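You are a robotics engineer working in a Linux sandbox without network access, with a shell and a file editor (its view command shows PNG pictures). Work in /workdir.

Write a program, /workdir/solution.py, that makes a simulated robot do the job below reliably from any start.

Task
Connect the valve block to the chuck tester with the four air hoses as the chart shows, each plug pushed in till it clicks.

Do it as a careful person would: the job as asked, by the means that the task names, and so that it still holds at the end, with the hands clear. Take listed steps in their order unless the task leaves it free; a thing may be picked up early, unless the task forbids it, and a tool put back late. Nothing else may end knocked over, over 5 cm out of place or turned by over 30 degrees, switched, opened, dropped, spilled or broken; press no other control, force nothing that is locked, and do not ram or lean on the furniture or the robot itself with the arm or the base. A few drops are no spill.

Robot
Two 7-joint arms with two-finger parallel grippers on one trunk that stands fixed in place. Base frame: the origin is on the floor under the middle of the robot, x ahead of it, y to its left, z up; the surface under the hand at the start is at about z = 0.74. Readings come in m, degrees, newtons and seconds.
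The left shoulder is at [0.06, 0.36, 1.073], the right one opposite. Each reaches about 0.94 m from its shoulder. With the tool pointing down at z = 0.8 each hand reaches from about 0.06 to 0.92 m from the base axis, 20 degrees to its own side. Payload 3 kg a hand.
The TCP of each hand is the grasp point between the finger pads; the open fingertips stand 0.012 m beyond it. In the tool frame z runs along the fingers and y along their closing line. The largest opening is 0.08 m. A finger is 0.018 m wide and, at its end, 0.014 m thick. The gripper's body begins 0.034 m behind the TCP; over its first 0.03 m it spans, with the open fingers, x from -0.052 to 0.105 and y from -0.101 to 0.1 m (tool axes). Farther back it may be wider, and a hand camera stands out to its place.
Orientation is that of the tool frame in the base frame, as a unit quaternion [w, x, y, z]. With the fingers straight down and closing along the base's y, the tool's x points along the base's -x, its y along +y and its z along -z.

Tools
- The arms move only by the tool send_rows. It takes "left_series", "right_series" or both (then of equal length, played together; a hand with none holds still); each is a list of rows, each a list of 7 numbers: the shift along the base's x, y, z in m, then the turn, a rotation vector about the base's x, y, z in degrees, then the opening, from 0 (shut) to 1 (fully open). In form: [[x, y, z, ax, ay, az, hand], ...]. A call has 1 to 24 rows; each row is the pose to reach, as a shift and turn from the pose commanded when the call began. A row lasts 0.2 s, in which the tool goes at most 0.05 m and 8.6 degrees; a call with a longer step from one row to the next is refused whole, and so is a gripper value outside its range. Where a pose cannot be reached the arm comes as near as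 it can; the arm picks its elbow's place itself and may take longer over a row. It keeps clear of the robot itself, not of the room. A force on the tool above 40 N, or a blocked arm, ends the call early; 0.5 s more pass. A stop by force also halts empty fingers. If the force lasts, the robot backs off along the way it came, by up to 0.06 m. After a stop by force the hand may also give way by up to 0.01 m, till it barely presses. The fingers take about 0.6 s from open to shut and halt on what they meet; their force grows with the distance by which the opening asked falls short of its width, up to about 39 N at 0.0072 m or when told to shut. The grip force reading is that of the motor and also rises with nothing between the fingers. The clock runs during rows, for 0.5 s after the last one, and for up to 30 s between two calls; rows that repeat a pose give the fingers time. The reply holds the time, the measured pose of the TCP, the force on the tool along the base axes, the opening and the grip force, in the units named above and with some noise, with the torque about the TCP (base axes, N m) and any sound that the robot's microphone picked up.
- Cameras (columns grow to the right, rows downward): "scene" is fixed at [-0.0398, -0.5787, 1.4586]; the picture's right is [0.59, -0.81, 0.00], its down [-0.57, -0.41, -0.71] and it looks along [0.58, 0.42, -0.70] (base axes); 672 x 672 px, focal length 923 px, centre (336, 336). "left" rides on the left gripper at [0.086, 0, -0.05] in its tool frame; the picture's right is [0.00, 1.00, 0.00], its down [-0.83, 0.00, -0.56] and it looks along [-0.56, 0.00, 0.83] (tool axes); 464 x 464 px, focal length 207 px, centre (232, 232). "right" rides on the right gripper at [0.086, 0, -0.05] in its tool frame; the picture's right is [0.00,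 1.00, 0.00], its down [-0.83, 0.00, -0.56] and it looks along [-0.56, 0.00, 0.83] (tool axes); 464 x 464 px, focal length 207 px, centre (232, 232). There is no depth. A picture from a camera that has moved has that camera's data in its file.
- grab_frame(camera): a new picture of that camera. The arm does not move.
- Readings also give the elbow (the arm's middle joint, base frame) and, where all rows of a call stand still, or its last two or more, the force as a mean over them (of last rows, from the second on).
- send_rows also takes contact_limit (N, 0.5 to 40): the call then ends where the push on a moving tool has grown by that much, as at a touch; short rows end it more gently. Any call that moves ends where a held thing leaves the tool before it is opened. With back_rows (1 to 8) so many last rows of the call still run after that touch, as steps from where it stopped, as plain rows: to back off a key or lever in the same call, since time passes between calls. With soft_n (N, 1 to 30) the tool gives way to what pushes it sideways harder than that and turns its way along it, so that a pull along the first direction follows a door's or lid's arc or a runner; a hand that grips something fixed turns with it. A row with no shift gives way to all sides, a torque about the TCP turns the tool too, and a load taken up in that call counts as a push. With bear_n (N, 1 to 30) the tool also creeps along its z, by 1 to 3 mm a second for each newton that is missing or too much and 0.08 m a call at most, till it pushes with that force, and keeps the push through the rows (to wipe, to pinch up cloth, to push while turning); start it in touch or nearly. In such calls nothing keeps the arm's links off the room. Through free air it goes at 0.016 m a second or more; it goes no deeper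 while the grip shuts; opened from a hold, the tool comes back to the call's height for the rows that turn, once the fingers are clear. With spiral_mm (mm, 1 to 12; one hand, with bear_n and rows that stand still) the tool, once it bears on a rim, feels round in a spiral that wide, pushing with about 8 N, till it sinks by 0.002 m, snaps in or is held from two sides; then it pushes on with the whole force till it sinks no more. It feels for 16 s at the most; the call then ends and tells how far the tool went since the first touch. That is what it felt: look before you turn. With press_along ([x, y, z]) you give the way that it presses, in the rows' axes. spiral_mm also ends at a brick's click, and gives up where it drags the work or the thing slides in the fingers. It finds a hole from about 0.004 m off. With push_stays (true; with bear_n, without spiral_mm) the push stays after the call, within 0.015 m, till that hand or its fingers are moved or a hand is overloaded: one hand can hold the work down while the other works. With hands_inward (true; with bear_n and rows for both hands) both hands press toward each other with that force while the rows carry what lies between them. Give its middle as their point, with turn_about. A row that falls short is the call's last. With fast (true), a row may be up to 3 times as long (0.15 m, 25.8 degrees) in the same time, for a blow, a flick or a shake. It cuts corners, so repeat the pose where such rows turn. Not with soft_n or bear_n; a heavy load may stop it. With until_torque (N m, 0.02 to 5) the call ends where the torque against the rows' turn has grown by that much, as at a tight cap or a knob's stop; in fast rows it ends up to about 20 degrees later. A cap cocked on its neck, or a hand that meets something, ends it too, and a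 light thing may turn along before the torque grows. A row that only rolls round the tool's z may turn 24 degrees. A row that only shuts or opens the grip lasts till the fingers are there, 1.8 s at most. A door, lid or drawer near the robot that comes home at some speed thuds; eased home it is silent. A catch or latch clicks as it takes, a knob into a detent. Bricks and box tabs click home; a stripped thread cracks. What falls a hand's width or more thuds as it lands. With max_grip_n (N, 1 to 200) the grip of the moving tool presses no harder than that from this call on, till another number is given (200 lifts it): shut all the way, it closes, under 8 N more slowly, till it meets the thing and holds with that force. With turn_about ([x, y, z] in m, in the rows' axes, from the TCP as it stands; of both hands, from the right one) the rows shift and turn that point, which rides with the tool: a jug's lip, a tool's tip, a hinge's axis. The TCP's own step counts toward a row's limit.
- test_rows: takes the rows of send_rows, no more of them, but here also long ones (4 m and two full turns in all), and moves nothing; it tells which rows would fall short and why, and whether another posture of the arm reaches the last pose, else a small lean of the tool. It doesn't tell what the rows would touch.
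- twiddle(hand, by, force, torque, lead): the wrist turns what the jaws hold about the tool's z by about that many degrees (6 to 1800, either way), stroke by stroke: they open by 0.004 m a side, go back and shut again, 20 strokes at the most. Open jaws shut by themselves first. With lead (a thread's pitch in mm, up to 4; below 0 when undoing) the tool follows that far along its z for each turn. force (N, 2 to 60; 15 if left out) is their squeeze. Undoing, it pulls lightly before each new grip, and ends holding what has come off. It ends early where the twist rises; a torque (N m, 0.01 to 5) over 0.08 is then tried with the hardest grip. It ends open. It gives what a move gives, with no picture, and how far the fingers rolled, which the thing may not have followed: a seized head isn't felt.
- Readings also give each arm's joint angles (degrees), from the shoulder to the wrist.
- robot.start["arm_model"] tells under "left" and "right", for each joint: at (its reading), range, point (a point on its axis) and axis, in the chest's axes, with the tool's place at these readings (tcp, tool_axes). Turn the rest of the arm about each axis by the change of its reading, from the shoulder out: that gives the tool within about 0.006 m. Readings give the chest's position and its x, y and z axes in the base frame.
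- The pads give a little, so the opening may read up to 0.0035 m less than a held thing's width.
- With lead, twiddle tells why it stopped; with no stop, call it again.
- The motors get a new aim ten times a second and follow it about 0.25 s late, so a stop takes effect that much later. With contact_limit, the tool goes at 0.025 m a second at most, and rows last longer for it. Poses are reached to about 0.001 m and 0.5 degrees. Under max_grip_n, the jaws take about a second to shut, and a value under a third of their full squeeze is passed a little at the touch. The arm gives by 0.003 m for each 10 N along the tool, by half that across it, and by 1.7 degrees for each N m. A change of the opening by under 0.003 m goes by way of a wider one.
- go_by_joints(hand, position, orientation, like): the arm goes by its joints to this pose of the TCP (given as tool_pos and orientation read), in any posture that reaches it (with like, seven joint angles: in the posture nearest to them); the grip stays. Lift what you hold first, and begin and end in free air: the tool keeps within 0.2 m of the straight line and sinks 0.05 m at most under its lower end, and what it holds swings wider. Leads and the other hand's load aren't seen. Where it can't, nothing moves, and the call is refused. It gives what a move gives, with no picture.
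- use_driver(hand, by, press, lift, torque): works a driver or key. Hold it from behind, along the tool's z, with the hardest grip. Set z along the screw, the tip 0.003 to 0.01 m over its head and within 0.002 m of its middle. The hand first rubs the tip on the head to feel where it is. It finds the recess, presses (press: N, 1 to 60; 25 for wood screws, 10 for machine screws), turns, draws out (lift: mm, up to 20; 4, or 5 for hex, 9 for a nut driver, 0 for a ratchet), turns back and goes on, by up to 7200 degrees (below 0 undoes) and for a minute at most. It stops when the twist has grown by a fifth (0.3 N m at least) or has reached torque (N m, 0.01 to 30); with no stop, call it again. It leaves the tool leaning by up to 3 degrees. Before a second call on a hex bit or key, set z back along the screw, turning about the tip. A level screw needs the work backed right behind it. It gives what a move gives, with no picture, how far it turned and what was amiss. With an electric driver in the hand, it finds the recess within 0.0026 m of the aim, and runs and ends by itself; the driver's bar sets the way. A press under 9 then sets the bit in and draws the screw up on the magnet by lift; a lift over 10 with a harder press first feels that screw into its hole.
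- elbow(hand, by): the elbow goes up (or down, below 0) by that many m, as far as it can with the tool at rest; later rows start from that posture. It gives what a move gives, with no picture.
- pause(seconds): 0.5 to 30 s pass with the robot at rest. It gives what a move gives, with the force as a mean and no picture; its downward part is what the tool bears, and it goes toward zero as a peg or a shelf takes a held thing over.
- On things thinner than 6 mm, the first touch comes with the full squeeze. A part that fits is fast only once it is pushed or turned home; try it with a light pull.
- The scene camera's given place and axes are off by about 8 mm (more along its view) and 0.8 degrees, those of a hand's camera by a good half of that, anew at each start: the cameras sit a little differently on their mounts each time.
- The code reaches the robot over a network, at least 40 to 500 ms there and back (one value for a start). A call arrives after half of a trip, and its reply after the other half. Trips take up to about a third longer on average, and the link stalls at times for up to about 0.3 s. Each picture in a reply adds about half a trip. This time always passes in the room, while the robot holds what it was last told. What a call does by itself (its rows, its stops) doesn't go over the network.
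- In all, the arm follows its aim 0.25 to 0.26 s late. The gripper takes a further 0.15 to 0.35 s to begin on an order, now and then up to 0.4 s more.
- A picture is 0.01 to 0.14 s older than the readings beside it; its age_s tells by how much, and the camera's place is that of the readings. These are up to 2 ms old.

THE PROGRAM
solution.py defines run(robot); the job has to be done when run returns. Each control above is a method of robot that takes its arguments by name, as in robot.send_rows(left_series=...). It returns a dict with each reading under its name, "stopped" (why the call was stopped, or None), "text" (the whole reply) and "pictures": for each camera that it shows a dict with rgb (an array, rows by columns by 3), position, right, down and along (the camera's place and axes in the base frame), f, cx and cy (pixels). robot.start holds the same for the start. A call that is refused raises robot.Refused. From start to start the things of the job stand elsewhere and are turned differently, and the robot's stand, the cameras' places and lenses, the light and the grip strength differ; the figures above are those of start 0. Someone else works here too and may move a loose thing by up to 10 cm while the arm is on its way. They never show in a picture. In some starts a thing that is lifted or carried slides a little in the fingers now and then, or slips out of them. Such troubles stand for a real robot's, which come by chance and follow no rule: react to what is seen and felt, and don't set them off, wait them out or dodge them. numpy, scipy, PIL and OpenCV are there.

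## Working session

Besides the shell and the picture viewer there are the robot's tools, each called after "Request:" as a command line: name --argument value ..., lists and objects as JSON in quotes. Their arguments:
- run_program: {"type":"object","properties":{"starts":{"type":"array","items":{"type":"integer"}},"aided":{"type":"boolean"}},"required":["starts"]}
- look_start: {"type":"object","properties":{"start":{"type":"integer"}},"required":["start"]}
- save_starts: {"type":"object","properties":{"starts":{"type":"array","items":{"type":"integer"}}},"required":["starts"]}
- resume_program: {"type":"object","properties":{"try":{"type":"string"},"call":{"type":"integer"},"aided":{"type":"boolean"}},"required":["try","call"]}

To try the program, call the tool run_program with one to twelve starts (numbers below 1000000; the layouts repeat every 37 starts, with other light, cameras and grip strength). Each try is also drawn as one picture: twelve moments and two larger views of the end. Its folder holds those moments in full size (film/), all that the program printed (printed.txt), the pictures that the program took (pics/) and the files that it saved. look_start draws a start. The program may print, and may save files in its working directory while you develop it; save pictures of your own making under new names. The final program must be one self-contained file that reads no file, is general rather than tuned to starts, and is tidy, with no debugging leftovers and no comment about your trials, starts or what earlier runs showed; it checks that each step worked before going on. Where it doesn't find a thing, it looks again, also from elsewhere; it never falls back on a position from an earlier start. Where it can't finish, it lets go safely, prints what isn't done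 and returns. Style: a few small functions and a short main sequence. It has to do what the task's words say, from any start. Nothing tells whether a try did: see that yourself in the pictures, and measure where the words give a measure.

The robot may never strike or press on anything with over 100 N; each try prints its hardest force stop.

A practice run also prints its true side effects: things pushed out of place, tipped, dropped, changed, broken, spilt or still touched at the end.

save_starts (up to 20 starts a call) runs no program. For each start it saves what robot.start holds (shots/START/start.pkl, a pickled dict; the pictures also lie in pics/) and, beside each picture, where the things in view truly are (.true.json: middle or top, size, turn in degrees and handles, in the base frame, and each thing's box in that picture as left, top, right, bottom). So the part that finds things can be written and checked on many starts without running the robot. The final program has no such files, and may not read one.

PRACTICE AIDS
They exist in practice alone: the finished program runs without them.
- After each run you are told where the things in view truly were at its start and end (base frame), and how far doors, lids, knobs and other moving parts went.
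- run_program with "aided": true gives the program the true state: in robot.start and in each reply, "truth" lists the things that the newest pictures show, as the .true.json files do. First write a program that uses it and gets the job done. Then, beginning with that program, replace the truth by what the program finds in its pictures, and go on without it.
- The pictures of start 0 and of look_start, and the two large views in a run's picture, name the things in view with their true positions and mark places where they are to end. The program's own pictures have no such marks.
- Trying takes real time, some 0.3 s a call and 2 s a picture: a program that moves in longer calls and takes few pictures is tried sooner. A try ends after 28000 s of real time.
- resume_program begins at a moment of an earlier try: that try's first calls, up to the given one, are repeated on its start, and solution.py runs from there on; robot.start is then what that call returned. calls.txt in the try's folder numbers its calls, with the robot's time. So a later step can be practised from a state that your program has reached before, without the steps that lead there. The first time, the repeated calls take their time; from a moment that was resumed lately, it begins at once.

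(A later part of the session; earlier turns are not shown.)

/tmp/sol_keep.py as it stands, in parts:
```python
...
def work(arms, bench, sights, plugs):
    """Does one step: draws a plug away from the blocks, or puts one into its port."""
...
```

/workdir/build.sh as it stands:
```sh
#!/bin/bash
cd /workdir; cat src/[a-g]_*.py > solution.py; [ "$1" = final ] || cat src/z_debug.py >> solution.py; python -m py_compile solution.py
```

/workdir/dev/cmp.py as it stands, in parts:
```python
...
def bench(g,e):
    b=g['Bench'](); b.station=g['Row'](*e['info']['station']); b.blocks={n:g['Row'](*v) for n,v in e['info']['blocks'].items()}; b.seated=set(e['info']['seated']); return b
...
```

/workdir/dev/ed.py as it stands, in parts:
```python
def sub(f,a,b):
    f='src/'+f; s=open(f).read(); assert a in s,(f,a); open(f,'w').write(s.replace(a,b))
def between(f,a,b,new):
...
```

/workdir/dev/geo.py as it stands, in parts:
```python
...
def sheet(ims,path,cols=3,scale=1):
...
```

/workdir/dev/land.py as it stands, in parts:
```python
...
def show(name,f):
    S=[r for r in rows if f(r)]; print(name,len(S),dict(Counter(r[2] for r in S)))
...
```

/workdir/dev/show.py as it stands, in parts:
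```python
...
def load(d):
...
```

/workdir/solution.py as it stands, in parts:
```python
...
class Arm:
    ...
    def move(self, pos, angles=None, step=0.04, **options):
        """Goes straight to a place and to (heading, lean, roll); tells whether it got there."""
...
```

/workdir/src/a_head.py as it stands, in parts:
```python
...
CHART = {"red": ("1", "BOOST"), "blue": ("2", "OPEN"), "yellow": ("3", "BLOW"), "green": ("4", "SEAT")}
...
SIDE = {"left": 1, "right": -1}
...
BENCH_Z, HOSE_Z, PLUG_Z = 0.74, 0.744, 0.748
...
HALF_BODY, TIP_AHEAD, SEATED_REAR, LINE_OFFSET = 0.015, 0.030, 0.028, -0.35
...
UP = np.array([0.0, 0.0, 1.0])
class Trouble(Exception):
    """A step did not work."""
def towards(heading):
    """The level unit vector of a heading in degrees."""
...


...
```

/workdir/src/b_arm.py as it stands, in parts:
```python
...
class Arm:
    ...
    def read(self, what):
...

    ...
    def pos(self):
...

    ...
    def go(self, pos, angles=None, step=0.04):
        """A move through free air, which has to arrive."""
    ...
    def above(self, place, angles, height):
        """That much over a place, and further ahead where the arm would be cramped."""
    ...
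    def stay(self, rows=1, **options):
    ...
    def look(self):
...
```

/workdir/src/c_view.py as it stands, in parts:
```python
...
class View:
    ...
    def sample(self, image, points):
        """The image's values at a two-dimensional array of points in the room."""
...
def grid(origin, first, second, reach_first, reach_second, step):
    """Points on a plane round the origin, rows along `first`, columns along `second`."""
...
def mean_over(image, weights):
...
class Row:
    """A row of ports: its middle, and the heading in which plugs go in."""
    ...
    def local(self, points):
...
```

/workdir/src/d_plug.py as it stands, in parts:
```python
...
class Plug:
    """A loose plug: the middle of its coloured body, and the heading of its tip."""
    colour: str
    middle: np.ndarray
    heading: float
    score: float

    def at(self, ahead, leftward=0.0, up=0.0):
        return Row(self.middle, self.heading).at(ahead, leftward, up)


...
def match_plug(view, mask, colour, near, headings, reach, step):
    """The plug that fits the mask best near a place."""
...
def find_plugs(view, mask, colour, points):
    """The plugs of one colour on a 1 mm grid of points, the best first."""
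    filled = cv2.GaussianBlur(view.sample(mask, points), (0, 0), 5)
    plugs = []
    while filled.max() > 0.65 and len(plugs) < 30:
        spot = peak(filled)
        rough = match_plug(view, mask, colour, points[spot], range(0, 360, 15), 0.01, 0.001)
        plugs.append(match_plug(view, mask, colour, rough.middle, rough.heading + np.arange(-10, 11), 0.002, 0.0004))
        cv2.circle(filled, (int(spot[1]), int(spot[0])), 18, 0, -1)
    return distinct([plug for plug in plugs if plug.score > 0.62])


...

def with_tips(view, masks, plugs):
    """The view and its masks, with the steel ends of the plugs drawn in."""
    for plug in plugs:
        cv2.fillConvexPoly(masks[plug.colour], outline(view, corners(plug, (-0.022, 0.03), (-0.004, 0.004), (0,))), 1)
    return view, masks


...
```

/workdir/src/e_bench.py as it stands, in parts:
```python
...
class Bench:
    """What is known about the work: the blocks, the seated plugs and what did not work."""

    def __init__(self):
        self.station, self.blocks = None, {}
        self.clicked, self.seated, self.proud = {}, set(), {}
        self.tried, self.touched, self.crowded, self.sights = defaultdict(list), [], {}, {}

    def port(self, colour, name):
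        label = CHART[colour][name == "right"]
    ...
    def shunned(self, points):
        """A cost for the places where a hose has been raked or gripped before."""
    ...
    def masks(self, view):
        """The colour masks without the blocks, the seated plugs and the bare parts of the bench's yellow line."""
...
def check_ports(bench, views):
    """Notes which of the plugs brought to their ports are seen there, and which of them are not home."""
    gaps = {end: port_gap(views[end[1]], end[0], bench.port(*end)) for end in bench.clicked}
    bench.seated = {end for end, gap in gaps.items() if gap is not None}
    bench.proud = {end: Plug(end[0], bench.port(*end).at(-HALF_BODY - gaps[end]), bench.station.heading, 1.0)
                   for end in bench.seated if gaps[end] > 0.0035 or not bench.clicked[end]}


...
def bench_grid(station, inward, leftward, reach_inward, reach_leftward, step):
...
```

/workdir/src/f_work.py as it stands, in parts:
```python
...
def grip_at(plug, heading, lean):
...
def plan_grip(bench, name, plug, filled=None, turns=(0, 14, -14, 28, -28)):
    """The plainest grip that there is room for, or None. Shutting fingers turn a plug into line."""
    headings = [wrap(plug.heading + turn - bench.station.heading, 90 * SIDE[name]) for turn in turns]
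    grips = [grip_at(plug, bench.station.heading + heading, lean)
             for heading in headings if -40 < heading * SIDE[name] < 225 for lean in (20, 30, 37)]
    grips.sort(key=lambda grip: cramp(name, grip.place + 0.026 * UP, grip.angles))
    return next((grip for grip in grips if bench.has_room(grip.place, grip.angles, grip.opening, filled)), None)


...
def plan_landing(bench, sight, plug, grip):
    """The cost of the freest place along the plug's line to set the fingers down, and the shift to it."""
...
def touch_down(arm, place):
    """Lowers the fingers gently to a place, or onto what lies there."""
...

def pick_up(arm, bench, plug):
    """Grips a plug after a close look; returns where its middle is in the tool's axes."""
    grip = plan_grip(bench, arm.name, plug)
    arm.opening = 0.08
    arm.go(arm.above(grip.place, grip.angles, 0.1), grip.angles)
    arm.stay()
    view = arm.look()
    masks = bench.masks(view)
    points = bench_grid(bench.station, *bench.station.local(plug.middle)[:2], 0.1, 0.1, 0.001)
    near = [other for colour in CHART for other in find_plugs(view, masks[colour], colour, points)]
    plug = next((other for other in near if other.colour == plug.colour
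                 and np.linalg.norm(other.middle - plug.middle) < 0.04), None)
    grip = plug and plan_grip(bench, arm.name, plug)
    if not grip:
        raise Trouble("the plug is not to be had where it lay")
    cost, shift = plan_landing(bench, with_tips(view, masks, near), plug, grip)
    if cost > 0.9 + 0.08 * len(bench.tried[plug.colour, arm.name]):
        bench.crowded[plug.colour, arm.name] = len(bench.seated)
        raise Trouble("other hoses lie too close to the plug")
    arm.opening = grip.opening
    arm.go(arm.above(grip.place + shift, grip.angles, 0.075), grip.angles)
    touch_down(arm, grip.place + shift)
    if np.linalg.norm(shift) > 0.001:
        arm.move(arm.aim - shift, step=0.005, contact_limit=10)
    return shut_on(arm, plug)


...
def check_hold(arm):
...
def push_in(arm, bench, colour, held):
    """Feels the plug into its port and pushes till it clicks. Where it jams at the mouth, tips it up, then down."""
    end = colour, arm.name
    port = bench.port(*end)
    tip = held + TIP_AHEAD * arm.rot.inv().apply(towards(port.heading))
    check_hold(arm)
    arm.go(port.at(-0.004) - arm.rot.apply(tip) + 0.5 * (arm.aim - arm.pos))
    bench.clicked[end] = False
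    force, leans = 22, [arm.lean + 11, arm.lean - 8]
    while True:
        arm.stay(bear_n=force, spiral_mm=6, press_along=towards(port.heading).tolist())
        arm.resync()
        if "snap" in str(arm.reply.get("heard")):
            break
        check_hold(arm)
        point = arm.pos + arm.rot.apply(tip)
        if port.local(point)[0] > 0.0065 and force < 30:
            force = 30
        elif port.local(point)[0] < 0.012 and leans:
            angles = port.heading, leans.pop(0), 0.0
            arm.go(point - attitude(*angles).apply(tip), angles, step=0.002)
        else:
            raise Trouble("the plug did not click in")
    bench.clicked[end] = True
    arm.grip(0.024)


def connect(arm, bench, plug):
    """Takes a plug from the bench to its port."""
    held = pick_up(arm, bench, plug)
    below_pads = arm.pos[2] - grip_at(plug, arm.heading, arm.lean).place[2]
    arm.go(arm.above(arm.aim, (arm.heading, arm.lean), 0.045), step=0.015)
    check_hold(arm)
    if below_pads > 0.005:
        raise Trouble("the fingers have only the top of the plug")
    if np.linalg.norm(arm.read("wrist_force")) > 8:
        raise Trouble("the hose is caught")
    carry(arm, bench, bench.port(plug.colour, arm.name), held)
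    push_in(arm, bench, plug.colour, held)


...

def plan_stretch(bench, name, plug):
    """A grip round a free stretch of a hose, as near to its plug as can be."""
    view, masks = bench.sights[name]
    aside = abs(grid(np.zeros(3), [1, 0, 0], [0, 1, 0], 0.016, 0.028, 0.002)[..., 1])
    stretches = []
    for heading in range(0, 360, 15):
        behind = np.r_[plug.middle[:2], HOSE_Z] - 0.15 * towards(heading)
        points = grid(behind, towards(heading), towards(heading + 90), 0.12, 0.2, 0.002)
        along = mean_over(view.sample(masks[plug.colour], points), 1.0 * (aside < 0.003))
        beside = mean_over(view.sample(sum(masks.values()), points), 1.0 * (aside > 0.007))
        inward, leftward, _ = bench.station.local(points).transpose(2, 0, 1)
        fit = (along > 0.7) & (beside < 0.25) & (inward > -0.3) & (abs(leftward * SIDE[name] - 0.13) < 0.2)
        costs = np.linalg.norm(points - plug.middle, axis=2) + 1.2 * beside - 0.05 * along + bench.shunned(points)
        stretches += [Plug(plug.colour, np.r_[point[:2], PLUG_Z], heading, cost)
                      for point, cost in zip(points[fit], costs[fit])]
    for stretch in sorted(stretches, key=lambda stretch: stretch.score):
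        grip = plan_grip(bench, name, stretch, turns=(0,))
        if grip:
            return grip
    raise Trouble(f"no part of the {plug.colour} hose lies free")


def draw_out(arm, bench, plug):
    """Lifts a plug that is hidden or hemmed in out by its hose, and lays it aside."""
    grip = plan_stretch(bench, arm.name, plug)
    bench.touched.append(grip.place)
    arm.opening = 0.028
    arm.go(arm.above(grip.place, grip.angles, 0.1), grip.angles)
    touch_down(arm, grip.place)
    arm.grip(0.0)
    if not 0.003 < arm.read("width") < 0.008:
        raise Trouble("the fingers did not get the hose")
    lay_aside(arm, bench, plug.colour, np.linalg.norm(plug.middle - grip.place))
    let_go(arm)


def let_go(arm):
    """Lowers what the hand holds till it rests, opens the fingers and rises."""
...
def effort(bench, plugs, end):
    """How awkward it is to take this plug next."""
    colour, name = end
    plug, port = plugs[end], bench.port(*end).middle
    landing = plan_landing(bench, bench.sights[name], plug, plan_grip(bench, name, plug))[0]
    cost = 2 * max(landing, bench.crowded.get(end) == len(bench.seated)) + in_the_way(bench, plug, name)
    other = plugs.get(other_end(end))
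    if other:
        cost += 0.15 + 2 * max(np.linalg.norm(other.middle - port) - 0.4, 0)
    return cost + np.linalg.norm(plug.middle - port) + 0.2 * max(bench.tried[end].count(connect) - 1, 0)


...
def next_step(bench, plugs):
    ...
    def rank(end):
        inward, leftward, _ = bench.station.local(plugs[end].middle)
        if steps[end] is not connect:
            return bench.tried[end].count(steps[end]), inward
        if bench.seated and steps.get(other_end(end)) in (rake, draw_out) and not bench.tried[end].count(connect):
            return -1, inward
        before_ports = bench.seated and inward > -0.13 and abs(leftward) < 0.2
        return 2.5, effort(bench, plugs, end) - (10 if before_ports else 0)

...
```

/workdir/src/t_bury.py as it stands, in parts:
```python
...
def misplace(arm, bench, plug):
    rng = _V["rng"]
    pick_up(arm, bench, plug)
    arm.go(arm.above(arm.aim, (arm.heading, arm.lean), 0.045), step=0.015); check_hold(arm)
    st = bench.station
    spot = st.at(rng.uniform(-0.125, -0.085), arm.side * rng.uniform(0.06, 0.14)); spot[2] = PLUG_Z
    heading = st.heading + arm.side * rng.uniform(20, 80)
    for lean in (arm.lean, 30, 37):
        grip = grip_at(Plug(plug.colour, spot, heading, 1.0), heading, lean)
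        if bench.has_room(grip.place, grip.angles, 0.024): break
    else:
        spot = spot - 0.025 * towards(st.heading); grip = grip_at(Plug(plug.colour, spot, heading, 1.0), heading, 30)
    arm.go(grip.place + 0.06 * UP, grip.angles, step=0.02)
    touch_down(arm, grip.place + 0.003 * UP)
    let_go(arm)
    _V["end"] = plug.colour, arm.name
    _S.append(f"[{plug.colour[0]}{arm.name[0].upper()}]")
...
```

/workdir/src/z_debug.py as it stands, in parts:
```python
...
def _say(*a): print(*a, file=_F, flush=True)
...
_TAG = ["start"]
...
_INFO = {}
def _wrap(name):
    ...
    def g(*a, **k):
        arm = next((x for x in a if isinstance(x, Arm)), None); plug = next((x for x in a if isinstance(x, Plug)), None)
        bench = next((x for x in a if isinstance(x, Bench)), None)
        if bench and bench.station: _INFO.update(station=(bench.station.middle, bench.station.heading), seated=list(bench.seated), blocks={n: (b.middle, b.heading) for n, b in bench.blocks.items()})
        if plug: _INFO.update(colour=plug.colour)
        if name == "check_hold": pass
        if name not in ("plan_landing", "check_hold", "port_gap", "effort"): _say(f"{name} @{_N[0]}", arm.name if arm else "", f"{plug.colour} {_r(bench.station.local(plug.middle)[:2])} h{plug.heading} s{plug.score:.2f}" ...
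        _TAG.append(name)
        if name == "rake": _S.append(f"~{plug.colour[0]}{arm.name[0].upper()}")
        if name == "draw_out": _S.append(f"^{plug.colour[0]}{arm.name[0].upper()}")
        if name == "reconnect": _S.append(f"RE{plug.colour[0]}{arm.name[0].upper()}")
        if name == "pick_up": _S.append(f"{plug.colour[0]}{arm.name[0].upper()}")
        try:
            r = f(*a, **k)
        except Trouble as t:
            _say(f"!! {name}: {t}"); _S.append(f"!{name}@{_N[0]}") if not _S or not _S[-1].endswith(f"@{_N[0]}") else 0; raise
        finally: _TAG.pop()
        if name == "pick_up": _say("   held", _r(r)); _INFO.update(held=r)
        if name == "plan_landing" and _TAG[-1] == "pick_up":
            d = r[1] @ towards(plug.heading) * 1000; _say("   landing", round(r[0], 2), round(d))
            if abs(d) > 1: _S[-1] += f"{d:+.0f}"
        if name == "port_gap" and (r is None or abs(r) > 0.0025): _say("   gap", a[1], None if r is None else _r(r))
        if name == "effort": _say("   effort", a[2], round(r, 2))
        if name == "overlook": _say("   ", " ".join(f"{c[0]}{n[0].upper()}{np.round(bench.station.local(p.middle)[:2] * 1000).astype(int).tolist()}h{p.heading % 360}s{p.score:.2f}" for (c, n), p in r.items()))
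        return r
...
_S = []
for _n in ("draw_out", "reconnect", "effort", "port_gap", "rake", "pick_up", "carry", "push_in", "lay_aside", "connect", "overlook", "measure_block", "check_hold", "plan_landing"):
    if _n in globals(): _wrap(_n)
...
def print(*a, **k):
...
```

View /workdir/v/a.png

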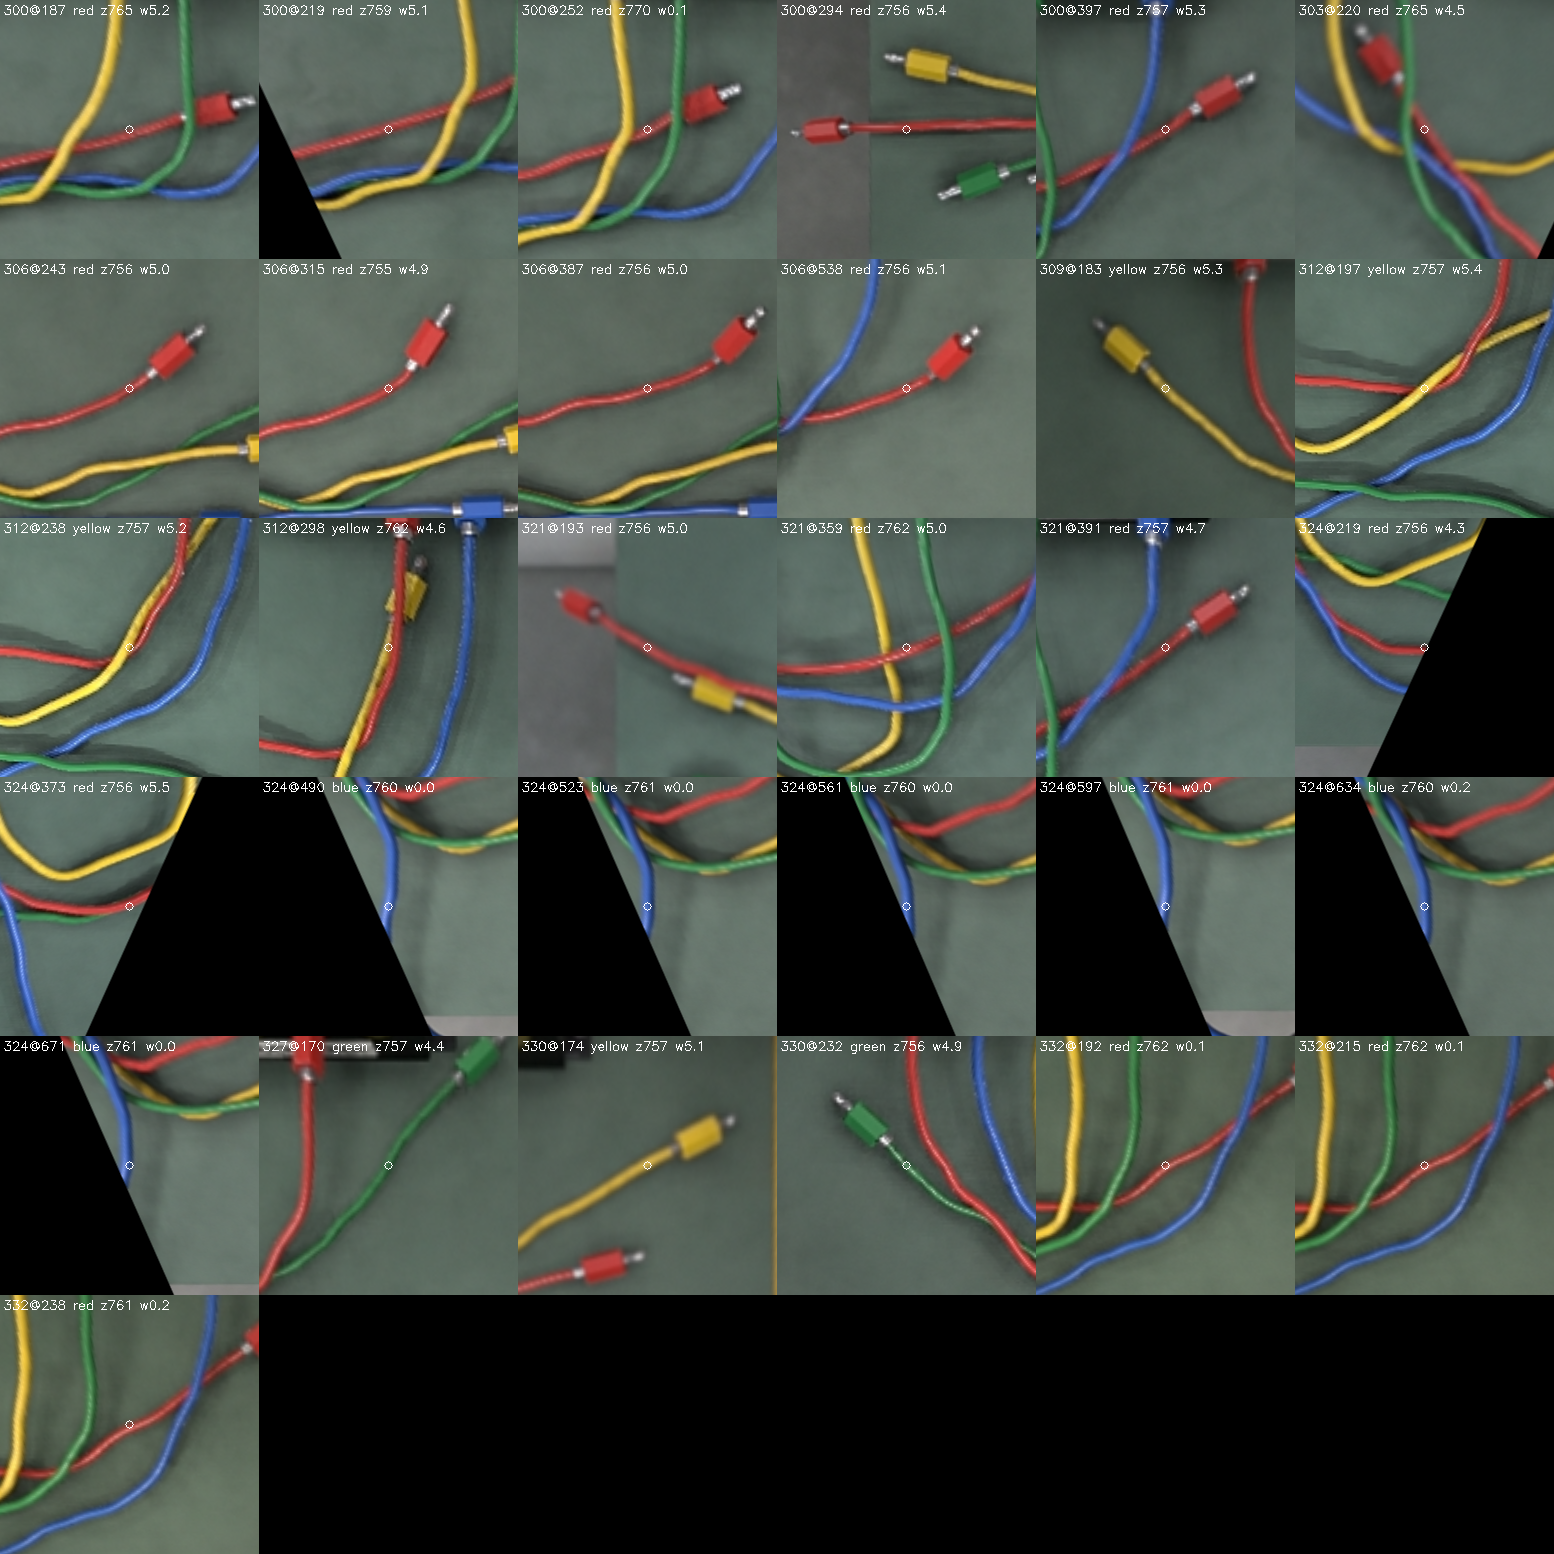

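```bash
cd /workdir; cat dev/ed.py; rm -rf src_bak_036; cp -r src src_bak_036; python - <<'E'
import sys,glob,re; sys.path.insert(0,'dev')
exec(open('dev/show.py').read().split("if __name__")[0])
L=[e for e in load('runs/038_start324') if 499<=e['n']<=507]
ims=[]
for e in L:
    if e['arm']!='left': continue
    i=e['info']; bench=Bench(); bench.station=Row(*i['station']); bench.blocks={n:Row(*v) for n,v in i['blocks'].items()}; bench.seated=set(i['seated'])
    v=e['view']; m=bench.masks(v); g=bench_grid(bench.station,-0.03,0.1,0.07,0.07,0.0004)[::-1,::-1]
    ims+=[v.sample(v.rgb,g),np.dstack([np.uint8(255*v.sample(m['blue'],g))]*3)]
geo.sheet(ims,'v/a.png',cols=4)
E
```

```text
def sub(f,a,b):
    f='src/'+f; s=open(f).read(); assert a in s,(f,a); open(f,'w').write(s.replace(a,b))
def between(f,a,b,new):
    f='src/'+f; s=open(f).read(); i=s.index(a); j=s.index(b,i) if b else len(s); open(f,'w').write(s[:i]+new+s[j:])
```

View /workdir/v/a.png

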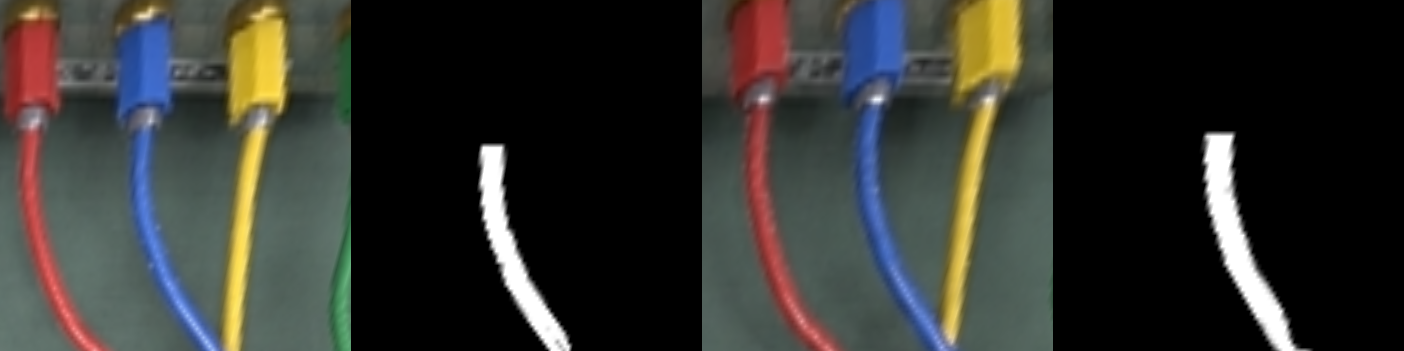

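```bash
cd /workdir; cat runs/03[2-58]_start*/log.txt | grep -o "[rbyg][LR]\[[-0-9, ]*\]h[0-9.]*s0\.[0-9]*" | sed 's/.*s0/0/' | sort | uniq -c | awk '{printf "%s:%s ",$2,$1}'; echo; grep -H "^\(connect\|rake\|draw_out\) @.* s0\.[67]" runs/03[2-58]_start*/log.txt | while IFS=: read f l; do r=$(grep -A40 -F "$l" $f | awk 'NR>1 && /^overlook/{exit} /^!! (connect|rake|draw_out)/{print}' | head -1); echo "${f:5:14} $l $r"; done
```

```text
0.00:20 0.62:1 0.63:7 0.64:9 0.65:3 0.66:4 0.68:2 0.69:1 0.70:1 0.71:2 0.72:2 0.73:1 0.74:3 0.75:2 0.76:1 0.77:5 0.78:12 0.79:15 0.80:20 0.81:16 0.82:10 0.83:30 0.84:14 0.85:15 0.86:32 0.87:38 0.88:48 0.89:62 0.90:146 0.91:215 0.92:336 0.93:494 0.94:841 0.95:1138 0.96:557 0.97:70 0.98:12 0.99:1 
032_start230/l rake @56 right yellow [24.8, -300.3] h287 s0.76 
033_start204/l rake @56 left yellow [-12.0, 176.0] h92 s0.78 
033_start204/l rake @79 left yellow [-13.2, 179.0] h86 s0.78 
033_start219/l rake @56 left yellow [-10.8, 190.6] h88 s0.79 
033_start219/l rake @69 left yellow [-12.2, 190.5] h86 s0.78 
033_start219/l rake @82 left yellow [-27.8, 191.0] h78 s0.79 
033_start225/l rake @68 right yellow [13.6, -269.2] h282 s0.79 
034_start202/l rake @59 left red [-11.3, 99.3] h61 s0.77 
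034_start229/l rake @71 left red [-10.9, 207.6] h64 s0.78 
034_start229/l connect @292 left blue [-344.4, 135.7] h136 s0.63 !! connect: the fingers did not get the plug
035_start5003/ rake @56 right yellow [21.6, -299.2] h282 s0.78 
035_start5621/ rake @56 left yellow [-12.2, 190.6] h89 s0.78 
035_start5621/ rake @68 left yellow [-12.6, 191.6] h89 s0.79 
035_start5621/ rake @80 left yellow [-13.2, 193.6] h88 s0.79 
038_start303/l rake @71 left red [-8.7, 206.5] h61 s0.75 
038_start309/l connect @144 left yellow [-105.7, 141.6] h75 s0.79 !! connect: the plug is not to be had where it lay
038_start309/l connect @152 left yellow [-106.0, 142.1] h76 s0.79 !! connect: the plug is not to be had where it lay
038_start312/l rake @220 right yellow [-29.5, -157.0] h325 s0.65 
038_start312/l draw_out @238 right yellow [-31.1, -156.7] h321 s0.66 
038_start312/l connect @268 right yellow [-70.3, -140.5] h326 s0.77 !! connect: the fingers did not get the plug
038_start312/l connect @284 right yellow [-52.5, -116.8] h332 s0.63 !! connect: other hoses lie too close to the plug
038_start312/l draw_out @298 right yellow [-52.8, -115.8] h337 s0.66 
038_start315/l rake @79 left yellow [-13.0, 152.2] h72 s0.78 
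038_start321/l connect @170 left red [-58.2, 373.4] h59 s0.71 !! connect: the fingers did not get the plug
038_start321/l draw_out @193 left red [-59.2, 374.4] h60 s0.70 
038_start321/l rake @211 left red [1.6, -36.2] h15 s0.72 
038_start324/l rake @507 right blue [-28.4, 103.5] h11 s0.64 
038_start324/l draw_out @523 right blue [-26.2, 102.4] h9 s0.62 !! draw_out: the fingers did not get the hose
038_start324/l rake @542 right blue [-27.6, 102.4] h12 s0.63 
038_start324/l draw_out @561 right blue [-28.0, 102.7] h12 s0.63 !! draw_out: the fingers did not get the hose
038_start324/l rake @580 right blue [-27.7, 102.0] h10 s0.64 
038_start324/l draw_out @597 right blue [-27.9, 102.5] h11 s0.64 !! draw_out: the fingers did not get the hose
038_start324/l rake @616 right blue [-26.3, 103.0] h9 s0.63 
038_start324/l draw_out @634 right blue [-27.1, 102.3] h9 s0.64 !! draw_out: the fingers did not get the hose
038_start324/l rake @653 right blue [-25.9, 102.7] h8 s0.63 
038_start324/l draw_out @671 right blue [-26.4, 102.0] h8 s0.64 !! draw_out: the fingers did not get the hose
038_start330/l connect @166 left green [-102.7, 141.8] h79 s0.68 !! connect: the plug is not to be had where it lay
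038_start330/l connect @197 left green [-102.4, 150.6] h42 s0.73 !! connect: other hoses lie too close to the plug
```

```bash
cd /workdir; python - <<'E'
import glob,re
for d in sorted(glob.glob('runs/0[23]*_start*/log.txt')):
    T=open(d).read()
    for part in T.split('\npush_in @')[1:]:
        part=part.split('\noverlook')[0]
        P=re.findall(r"e\[(.*?)\] F.* w(0\.\d+) .*'bear_n': (\d+).*\} (snap)?",part)
        if P and (len(P)>1 or not P[0][3]) and 'start306' not in d:
            print(d[5:-8],part[:4],' | '.join(f"{f}:[{e}] w{float(w)*1000:.1f} {s}" for e,w,f,s in P))
E
```

```text
023_start25 119  22:[15.4, -0.4, 1.9] w17.1  | 30:[4.8, 0.6, -1.9] w17.0 snap
023_start26 90 r 22:[16.8, -1.0, 0.2] w17.0  | 30:[4.7, -0.6, 0.9] w15.0 snap
023_start32 194  22:[17.8, 0.6, 0.9] w17.0  | 30:[6.3, 0.5, -2.1] w17.2 snap
023_start32 215  22:[8.1, -0.6, 5.2] w15.6  | 22:[9.8, 0.3, -1.7] w15.6 snap
023_start33 190  22:[8.6, 1.9, 3.9] w16.8  | 22:[4.1, 5.1, -2.8] w16.7  | 30:[3.4, 2.3, -5.5] w16.9  | 30:[-3.8, 3.0, 2.4] w15.3 
023_start7 108  22:[11.0, 0.3, 1.3] w16.7  | 30:[1.4, -0.8, -0.7] w16.7  | 30:[2.0, 1.3, 11.1] w14.8 snap
024_start19 210  22:[26.6, 0.5, -0.5] w17.1  | 30:[0.3, 0.1, 0.5] w17.1 
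024_start44 204  22:[15.0, -0.1, 1.5] w17.2  | 30:[0.5, 1.2, 0.6] w17.2  | 30:[6.1, 0.7, 2.7] w17.2 snap
024_start47 151  22:[18.7, -0.6, 0.3] w15.3  | 30:[9.2, 0.8, -2.3] w15.3 snap
024_start7 167  22:[12.8, 0.5, 1.4] w16.9  | 30:[6.7, 0.6, -2.9] w16.9 snap
025_start1 500  22:[16.9, -0.6, 1.5] w15.3  | 30:[11.7, -0.6, 4.2] w15.3 snap
025_start1 568  22:[2.2, 3.8, 2.4] w15.4  | 22:[6.9, 3.6, -4.1] w15.4  | 22:[4.6, -7.6, -3.3] w15.4  | 30:[2.9, -7.5, 2.0] w15.4 
025_start2 79 r 22:[27.1, -3.0, -0.1] w16.5  | 30:[8.4, -3.7, 12.8] w16.4 
025_start2 106  22:[14.1, 0.3, 1.3] w17.3  | 30:[5.8, -0.2, -1.9] w17.3 snap
025_start2 281  22:[11.6, 0.2, 0.5] w17.1  | 30:[5.5, 0.8, -2.3] w17.1 snap
025_start2 417  22:[14.3, 2.8, 0.6] w15.2  | 30:[0.2, 0.1, 0.8] w15.2  | 30:[4.9, 0.8, 7.7] w15.3 snap
025_start3 300  22:[27.5, 0.5, -0.1] w17.0  | 30:[0.1, 0.3, -0.8] w17.0 
025_start3 340  22:[13.0, 0.0, 1.5] w17.2  | 30:[6.6, 0.8, -3.4] w17.2 snap
025_start5 334  22:[4.4, 4.3, -2.7] w15.1  | 22:[21.6, 10.0, 1.5] w15.2  | 30:[0.0, 5.2, -0.8] w15.2 
026_start104 132  22:[15.9, 0.4, 1.4] w17.1  | 30:[4.1, -0.4, -0.7] w17.1 snap
026_start112 179  22:[17.8, -1.4, 0.2] w17.7  | 30:[12.0, 0.7, 0.0] w17.2 snap
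026_start119 146  22:[12.7, 0.2, -2.5] w15.4  | 30:[1.2, 0.9, 0.9] w15.3  | 30:[-1.1, 0.0, 6.0] w14.9  | 30:[-0.1, 0.6, -1.5] w14.9 
026_start129 98 r 22:[13.8, 0.2, 1.5] w17.0  | 30:[6.9, -0.1, -3.4] w17.0 snap
028_start1 219  22:[13.6, -0.3, 0.9] w17.4  | 30:[11.9, 0.1, -2.8] w17.4 snap
028_start2 303  22:[9.3, 0.3, 3.2] w17.1  | 22:[5.7, -0.1, 0.1] w17.1  | 30:[4.1, -0.1, -0.2] w17.3 snap
028_start5 122  22:[13.4, 0.3, 1.4] w17.3  | 30:[5.9, -0.4, -2.0] w17.3 snap
028_start5 144  22:[27.2, 0.1, 0.9] w17.3  | 30:[0.2, 0.1, 0.0] w17.3 
028_start9 106  22:[15.2, 0.2, -0.2] w17.3  | 30:[14.6, 0.2, -3.3] w17.3 snap
028_start9 370  22:[12.4, 1.0, 1.6] w17.4  | 30:[15.9, 0.0, -2.3] w17.5 snap
032_start209 102  22:[15.5, -1.1, -0.9] w15.4  | 30:[5.2, 0.4, 1.6] w15.3 snap
032_start218 182  22:[16.8, -0.7, 0.5] w15.3  | 30:[3.9, 0.4, -1.0] w15.0 snap
032_start227 136  22:[28.0, -1.4, -4.2] w16.8  | 30:[1.7, 1.0, -5.0] w16.8 
032_start227 163  22:[15.1, -1.4, 2.2] w17.1  | 30:[6.0, -0.3, -1.8] w17.1 snap
032_start233 146  22:[11.0, -0.2, 2.5] w16.9  | 30:[1.7, -1.4, 1.7] w15.2  | 30:[4.6, 1.6, 7.3] w15.0 snap
032_start233 400  22:[11.7, 4.4, 2.2] w15.1  | 30:[1.1, 5.2, 2.0] w15.0  | 30:[3.2, 0.7, -1.2] w15.0  | 30:[-4.6, 2.8, -6.3] w15.2 
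032_start233 481  22:[10.6, 2.5, 7.2] w17.0  | 22:[0.9, 0.8, 3.5] w16.7  | 22:[6.4, -0.8, 4.0] w15.4  | 30:[1.0, -0.6, 0.8] w15.4 
032_start233 533  22:[9.9, -0.7, 4.7] w17.1  | 22:[2.2, 1.2, 8.1] w16.9  | 30:[22.8, 0.6, 13.7] w15.2 
033_start204 228  22:[28.9, 0.3, -0.4] w17.0  | 30:[0.4, 0.4, 0.4] w17.4 
033_start222 149  22:[25.2, 0.2, 0.5] w17.2  | 30:[3.9, 0.4, -1.4] w17.2 snap
033_start231 92 r 22:[27.1, -0.5, -1.1] w14.9  | 30:[0.2, 0.3, -0.1] w14.9 
033_start233 192  22:[16.3, -0.2, 0.1] w15.2  | 30:[0.3, 0.9, 0.6] w15.2  | 30:[0.3, 1.2, 2.5] w15.2 
034_start202 105  22:[13.0, 0.8, -0.3] w17.3  | 30:[6.2, 0.3, -2.6] w16.1 snap
034_start202 127  22:[14.2, 0.2, 1.6] w17.2  | 30:[5.0, 0.6, -2.4] w17.2 snap
034_start205 269  22:[28.2, 1.3, 0.6] w17.2  | 30:[0.2, 0.3, 0.2] w17.2 
034_start220 205  22:[26.8, -0.1, -0.9] w15.3  | 30:[0.4, 0.3, 0.8] w15.2 
034_start223 249  22:[11.4, 0.3, 4.7] w14.8  | 30:[0.9, 2.0, 2.8] w14.8  | 30:[2.4, 6.7, 6.6] w15.0  | 30:[-3.6, -2.1, 5.2] w14.9 
034_start229 282  22:[11.6, 0.7, -0.9] w15.2  | 30:[14.4, 0.2, -2.5] w15.2 snap
034_start232 137  22:[12.3, 0.1, 1.1] w16.9  | 30:[5.8, 0.5, -2.4] w17.0 snap
035_start5106 177  22:[23.5, -0.3, 1.3] w17.1  | 30:[5.3, 0.3, -1.8] w17.2 snap
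035_start5415 115  22:[14.9, 0.6, 0.3] w16.9  | 30:[11.0, 0.4, -2.2] w15.3 snap
035_start5724 120  22:[29.1, 0.0, -0.1] w15.2  | 30:[0.2, 0.1, 0.4] w15.4 
035_start5724 192  22:[12.0, 0.2, 2.7] w17.1  | 30:[8.7, 0.7, -3.6] w17.1 snap
035_start6136 92 l 22:[15.3, -1.7, 1.3] w17.1  | 30:[4.7, 1.2, 0.2] w17.1 snap
038_start321 283  22:[13.6, 0.5, 3.8] w17.0  | 30:[0.3, 1.0, 0.5] w17.0  | 30:[6.4, 0.7, 2.6] w17.0 snap
039_start337 101  22:[6.0, -0.9, 5.2] w14.7  | 22:[2.5, 0.8, 6.7] w14.8  | 22:[-4.0, -1.9, 5.6] w14.8 
039_start343 100  22:[12.3, 0.6, 6.1] w16.8  | 30:[0.2, 4.4, 4.5] w16.8  | 30:[1.8, -1.5, 7.7] w16.8  | 30:[-3.1, -3.8, 4.5] w16.8 
039_start344 107  22:[14.0, -2.5, 6.3] w17.0  | 30:[2.0, 8.5, 0.6] w16.9  | 30:[4.7, -0.9, 6.6] w16.6 
039_start344 177  22:[11.1, 4.6, 4.9] w17.0  | 30:[0.9, -1.3, 6.1] w16.9  | 30:[5.4, 2.9, -2.8] w16.0 
039_start349 154  22:[10.3, 0.5, 5.5] w17.1  | 22:[3.7, 6.5, 1.9] w16.5  | 30:[1.9, 5.7, 2.7] w16.2  | 30:[-5.6, -0.9, 5.6] w16.1 
039_start362 106  22:[10.9, -1.0, 5.0] w17.4  | 30:[0.9, 2.8, 5.9] w16.9  | 30:[5.1, 4.6, 1.2] w16.8 
039_start366 155  22:[10.8, 1.2, 5.2] w15.3  | 22:[1.8, 3.6, 7.1] w15.0  | 30:[-0.1, -1.9, 6.2] w15.0  | 30:[-2.8, -1.7, 5.0] w15.0 
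```

```bash
cd /workdir; python - <<'E'
exec(open('dev/ed.py').read())
sub('d_plug.py','''    """A loose plug: the middle of its coloured body, and the heading of its tip."""
    colour: str
    middle: np.ndarray
    heading: float
    score: float
''','''    """A loose plug: the middle of its coloured body, the heading of its tip and how far that points up."""
    colour: str
    middle: np.ndarray
    heading: float
    score: float
    pitch: float = 0.0
''')
sub('d_plug.py','plug.score > 0.62','plug.score > 0.68')
sub('d_plug.py','''def with_tips(''','''def as_it_rests(plug, view, side_view, side_mask):
    """The plug at its true height and pitch, where a view from the side shows that it does not lie flat."""
    seen = match_plug(side_view, side_mask, plug.colour, plug.middle, plug.heading + np.arange(-20, 21), 0.012, 0.0004)
    normal = np.cross(seen.middle - side_view.pos, towards(seen.heading))
    rays = np.array([plug.middle, plug.at(TIP_AHEAD)]) - view.pos
    middle, tip = view.pos + rays * ((side_view.pos - view.pos) @ normal / (rays @ normal))[:, None]
    if seen.score < 0.75 or middle[2] < PLUG_Z - 0.002 or max(middle[2], tip[2]) < PLUG_Z + 0.003:
        return plug
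    return Plug(plug.colour, middle, plug.heading, plug.score, np.degrees(np.arctan((tip - middle)[2] / TIP_AHEAD)))


def with_tips(''')
sub('f_work.py','''    grips = [grip_at(plug, bench.station.heading + heading, lean)
''','''    grips = [grip_at(plug, bench.station.heading + heading, np.clip(lean + plug.pitch, 20, 45))
''')
between('f_work.py','def pick_up(','    if cost > 0.9','''def look_down(arm, bench, pos, angles):
    """The view from a place just over the work, with its masks."""
    arm.opening = 0.08
    arm.go(arm.above(pos, angles, 0), angles)
    arm.stay()
    view = arm.look()
    return view, bench.masks(view)


def examine(arm, bench, plug):
    """Looks at a plug from the side and from above; returns it as it rests, and the view from above."""
    grip = plan_grip(bench, arm.name, plug)
    over = arm.above(grip.place, grip.angles, 0.1)
    beside = min((over + 0.085 * towards(plug.heading + turn) for turn in (90, -90)),
                 key=lambda pos: abs(bench.station.local(pos)[0] + 0.13))
    (side_view, side_masks), (view, masks) = (look_down(arm, bench, pos, grip.angles) for pos in (beside, over))
    points = bench_grid(bench.station, *bench.station.local(plug.middle)[:2], 0.1, 0.1, 0.001)
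    near = [other for colour in CHART for other in find_plugs(view, masks[colour], colour, points)]
    for other in near:
        if other.colour == plug.colour and np.linalg.norm(other.middle - plug.middle) < 0.04:
            return as_it_rests(other, view, side_view, side_masks[plug.colour]), with_tips(view, masks, near)
    raise Trouble("the plug is not seen where it lay")


def pick_up(arm, bench, plug, sight):
    """Grips a plug; returns where its middle is in the tool's axes."""
    grip = plan_grip(bench, arm.name, plug)
    if not grip:
        raise Trouble("there is no room to grip the plug")
    cost, shift = plan_landing(bench, sight, plug, grip)
''')
sub('f_work.py','''        bench.crowded[plug.colour, arm.name] = len(bench.seated)
''','''        bench.crowded.add((plug.colour, arm.name))
''')
sub('f_work.py','bench.crowded.get(end) == len(bench.seated)','end in bench.crowded')
sub('e_bench.py','defaultdict(list), [], {}, {}','defaultdict(list), [], set(), {}')
sub('f_work.py','''        if port.local(point)[0] > 0.0065 and force < 30:
            force = 30
        elif port.local(point)[0] < 0.012 and leans:
''','''        depth, aside, _ = port.local(point)
        if abs(aside) > 0.0035:
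            raise Trouble("the plug slid off the rim of its port")
        if depth > 0.0065 and force < 30:
            force = 30
        elif depth < 0.012 and leans:
''')
sub('f_work.py','''    held = pick_up(arm, bench, plug)
    below_pads = arm.pos[2] - grip_at(plug, arm.heading, arm.lean).place[2]
    arm.go(arm.above(arm.aim, (arm.heading, arm.lean), 0.045), step=0.015)
''','''    plug, sight = examine(arm, bench, plug)
    held = pick_up(arm, bench, plug, sight)
    below_pads = arm.pos[2] - grip_at(plug, arm.heading, arm.lean).place[2]
    level = arm.heading, max(arm.lean - plug.pitch, 16), 0.0
    arm.go(arm.above(arm.aim, level, 0.045), level, step=0.015)
''')
between('f_work.py','def plan_stretch(','    for stretch in sorted','''def plan_stretch(bench, name, plug, sights, near):
    """A grip round a free stretch of a plug's hose, as near to a place as can be."""
    aside = abs(grid(np.zeros(3), [1, 0, 0], [0, 1, 0], 0.016, 0.028, 0.002)[..., 1])
    stretches = []
    for (view, masks), heading in product(sights, range(0, 360, 15)):
        behind = np.r_[plug.middle[:2], HOSE_Z] - 0.15 * towards(heading)
        points = grid(behind, towards(heading), towards(heading + 90), 0.12, 0.2, 0.002)
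        along = mean_over(view.sample(masks[plug.colour], points), 1.0 * (aside < 0.003))
        beside = mean_over(view.sample(sum(masks.values()), points), 1.0 * (aside > 0.007))
        inward, leftward, _ = bench.station.local(points).transpose(2, 0, 1)
        fit = (along > 0.7) & (beside < 0.25) & (inward > -0.32) & (abs(leftward * SIDE[name] - 0.13) < 0.2)
        costs = np.linalg.norm(points - near, axis=2) + 1.2 * beside - 0.05 * along + bench.shunned(points)
        stretches += [Plug(plug.colour, np.r_[point[:2], PLUG_Z], heading, cost)
                      for point, cost in zip(points[fit], costs[fit])]
''')
sub('f_work.py','''    grip = plan_stretch(bench, arm.name, plug)
    bench.touched''','''    grip = plan_stretch(bench, arm.name, plug, bench.sights.values(), plug.middle)
    grip = plan_stretch(bench, arm.name, plug, [look_down(arm, bench, grip.place + 0.1 * UP, grip.angles)], grip.place)
    bench.touched''')
sub('f_work.py','''        before_ports = bench.seated and inward > -0.13 and abs(leftward) < 0.2
''','''        before_ports = bench.seated and inward > -0.13 and abs(leftward) < 0.2 and len(bench.tried[end]) < 4
''')
sub('e_bench.py','''    bench.seated = {end for end, gap in gaps.items() if gap is not None}
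''','''    bench.seated = {end for end, gap in gaps.items() if gap is not None}
    if len(bench.seated) > bench.most_seated:
        bench.most_seated, bench.tried, bench.crowded = len(bench.seated), defaultdict(list), set()
''')
sub('e_bench.py','''        self.clicked, self.seated, self.proud = {}, set(), {}
''','''        self.clicked, self.seated, self.proud, self.most_seated = {}, set(), {}, 0
''')
sub('e_bench.py','''    """What is known about the work: the blocks, the seated plugs and what did not work."""''','''    """What is known about the work: the blocks, the seated plugs and what was tried since the last went in."""''')
s=open('src/z_debug.py').read()
s=s.replace('''        if name == "pick_up": _S.append(f"{plug.colour[0]}{arm.name[0].upper()}")''','''        if name == "examine": _S.append(f"{plug.colour[0]}{arm.name[0].upper()}"); _TAG[-1] = "pick_up"''')
s=s.replace('''        if name == "pick_up": _say("   held"''','''        if name == "examine" and r[0].middle[2] > PLUG_Z + 1e-6 or name == "examine" and r[0].pitch:
            _S[-1] += f"<{(r[0].middle[2] - PLUG_Z) * 1000:.0f},{r[0].pitch:.0f}>"; _say("   rests", _S[-1], [(t["centre"], t["tilt"]) for t in _INFO["truth"] if t["name"].startswith(plug.colour)])
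        if name == "pick_up": _say("   held"''')
s=s.replace('("draw_out", "reconnect",','("examine", "draw_out", "reconnect",')
open('src/z_debug.py','w').write(s)
s=open('src/t_bury.py').read()
s=s.replace("    pick_up(arm, bench, plug)\n","    pick_up(arm, bench, *examine(arm, bench, plug))\n")
open('src/t_bury.py','w').write(s)
E
grep -n "def plug_all" -A16 src/f_work.py | head -8
```

```text
347:def plug_all(arms, bench):
348-    """Works until every plug is seen home in its port, or has had its share of tries."""
349-    while plugs := {end: plug for end, plug in overlook(arms, bench).items() if len(bench.tried[end]) < 14}:
350-        step, end = next_step(bench, plugs)
351-        arm = arms[end[1]]
352-        bench.tried[end].append(step)
353-        try:
354-            step(arm, bench, plugs[end])
```

```bash
cd /workdir; python - <<'E'
exec(open('dev/ed.py').read())
sub('f_work.py','np.clip(lean + plug.pitch, 20, 45)','min(lean + max(plug.pitch, 0), 45)')
E
cat > src/t_perch.py <<'E'

# ---- stress test: plugs are laid on other hoses or plugs, or bent upward, and then have to be connected
_next_step = next_step
_V = {"n": 0}
def misplace(arm, bench, plug):
    rng = _V["rng"]; kind = (_V["n"] + _V["k"]) % 3; _V["n"] += 1
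    pick_up(arm, bench, *examine(arm, bench, plug))
    arm.go(arm.above(arm.aim, (arm.heading, arm.lean), 0.045), step=0.015); check_hold(arm)
    view, masks = bench.sights[arm.name]
    pts = bench_grid(bench.station, *bench.station.local(plug.middle)[:2], 0.07, 0.05, 0.002)
    oth = sum(view.sample(m, pts) for c, m in masks.items() if c != plug.colour)
    loc = bench.station.local(pts); oth = oth * (loc[..., 0] < -0.11) * (loc[..., 0] > -0.24)
    fat = cv2.erode(oth, np.ones((6, 6))) > 0.9; oth = oth > 0.9
    h = arm.heading
    if kind == 2 or not oth.any():
        lean = arm.lean + rng.uniform(20, 32); kind = 2
        g = grip_at(plug, h, lean)
        arm.go(arm.above(g.place, g.angles, 0.05), g.angles); arm.move(g.place + 0.003 * UP, step=0.003, contact_limit=8); arm.stay(10)
    else:
        sel = fat if kind == 1 and fat.any() else oth
        spot = pts[sel][rng.integers(sel.sum())]
        g = grip_at(Plug(plug.colour, spot - rng.choice([0.022, 0.012, 0.0] if kind == 0 else [0.022, 0.018]) * towards(h), h, 1), h, arm.lean)
        arm.go(arm.above(g.place, g.angles, 0.045), g.angles, step=0.02); touch_down(arm, g.place + 0.009 * UP)
    arm.grip(0.024); let_go(arm)
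    _V["end"] = plug.colour, arm.name
    _S.append(f"[{kind}]")
def next_step(bench, plugs):
    if "rng" not in _V:
        _V["rng"] = np.random.default_rng(int(bench.station.middle[0] * 1e7) % 100003); _V["k"] = int(_V["rng"].integers(3))
    end = _V.pop("end", None)
    if end in plugs and plugs[end].score and plan_grip(bench, end[1], plugs[end]):
        _V.setdefault("done", set()).add(end); return connect, end
    step, end = _next_step(bench, plugs)
    if step is connect and _V["n"] < 5 and end not in _V.get("done", ()): return misplace, end
    return step, end
E
cat src/[a-g]_*.py src/z_debug.py src/t_perch.py > solution.py; python -m py_compile solution.py
```

```text
(no output)
```

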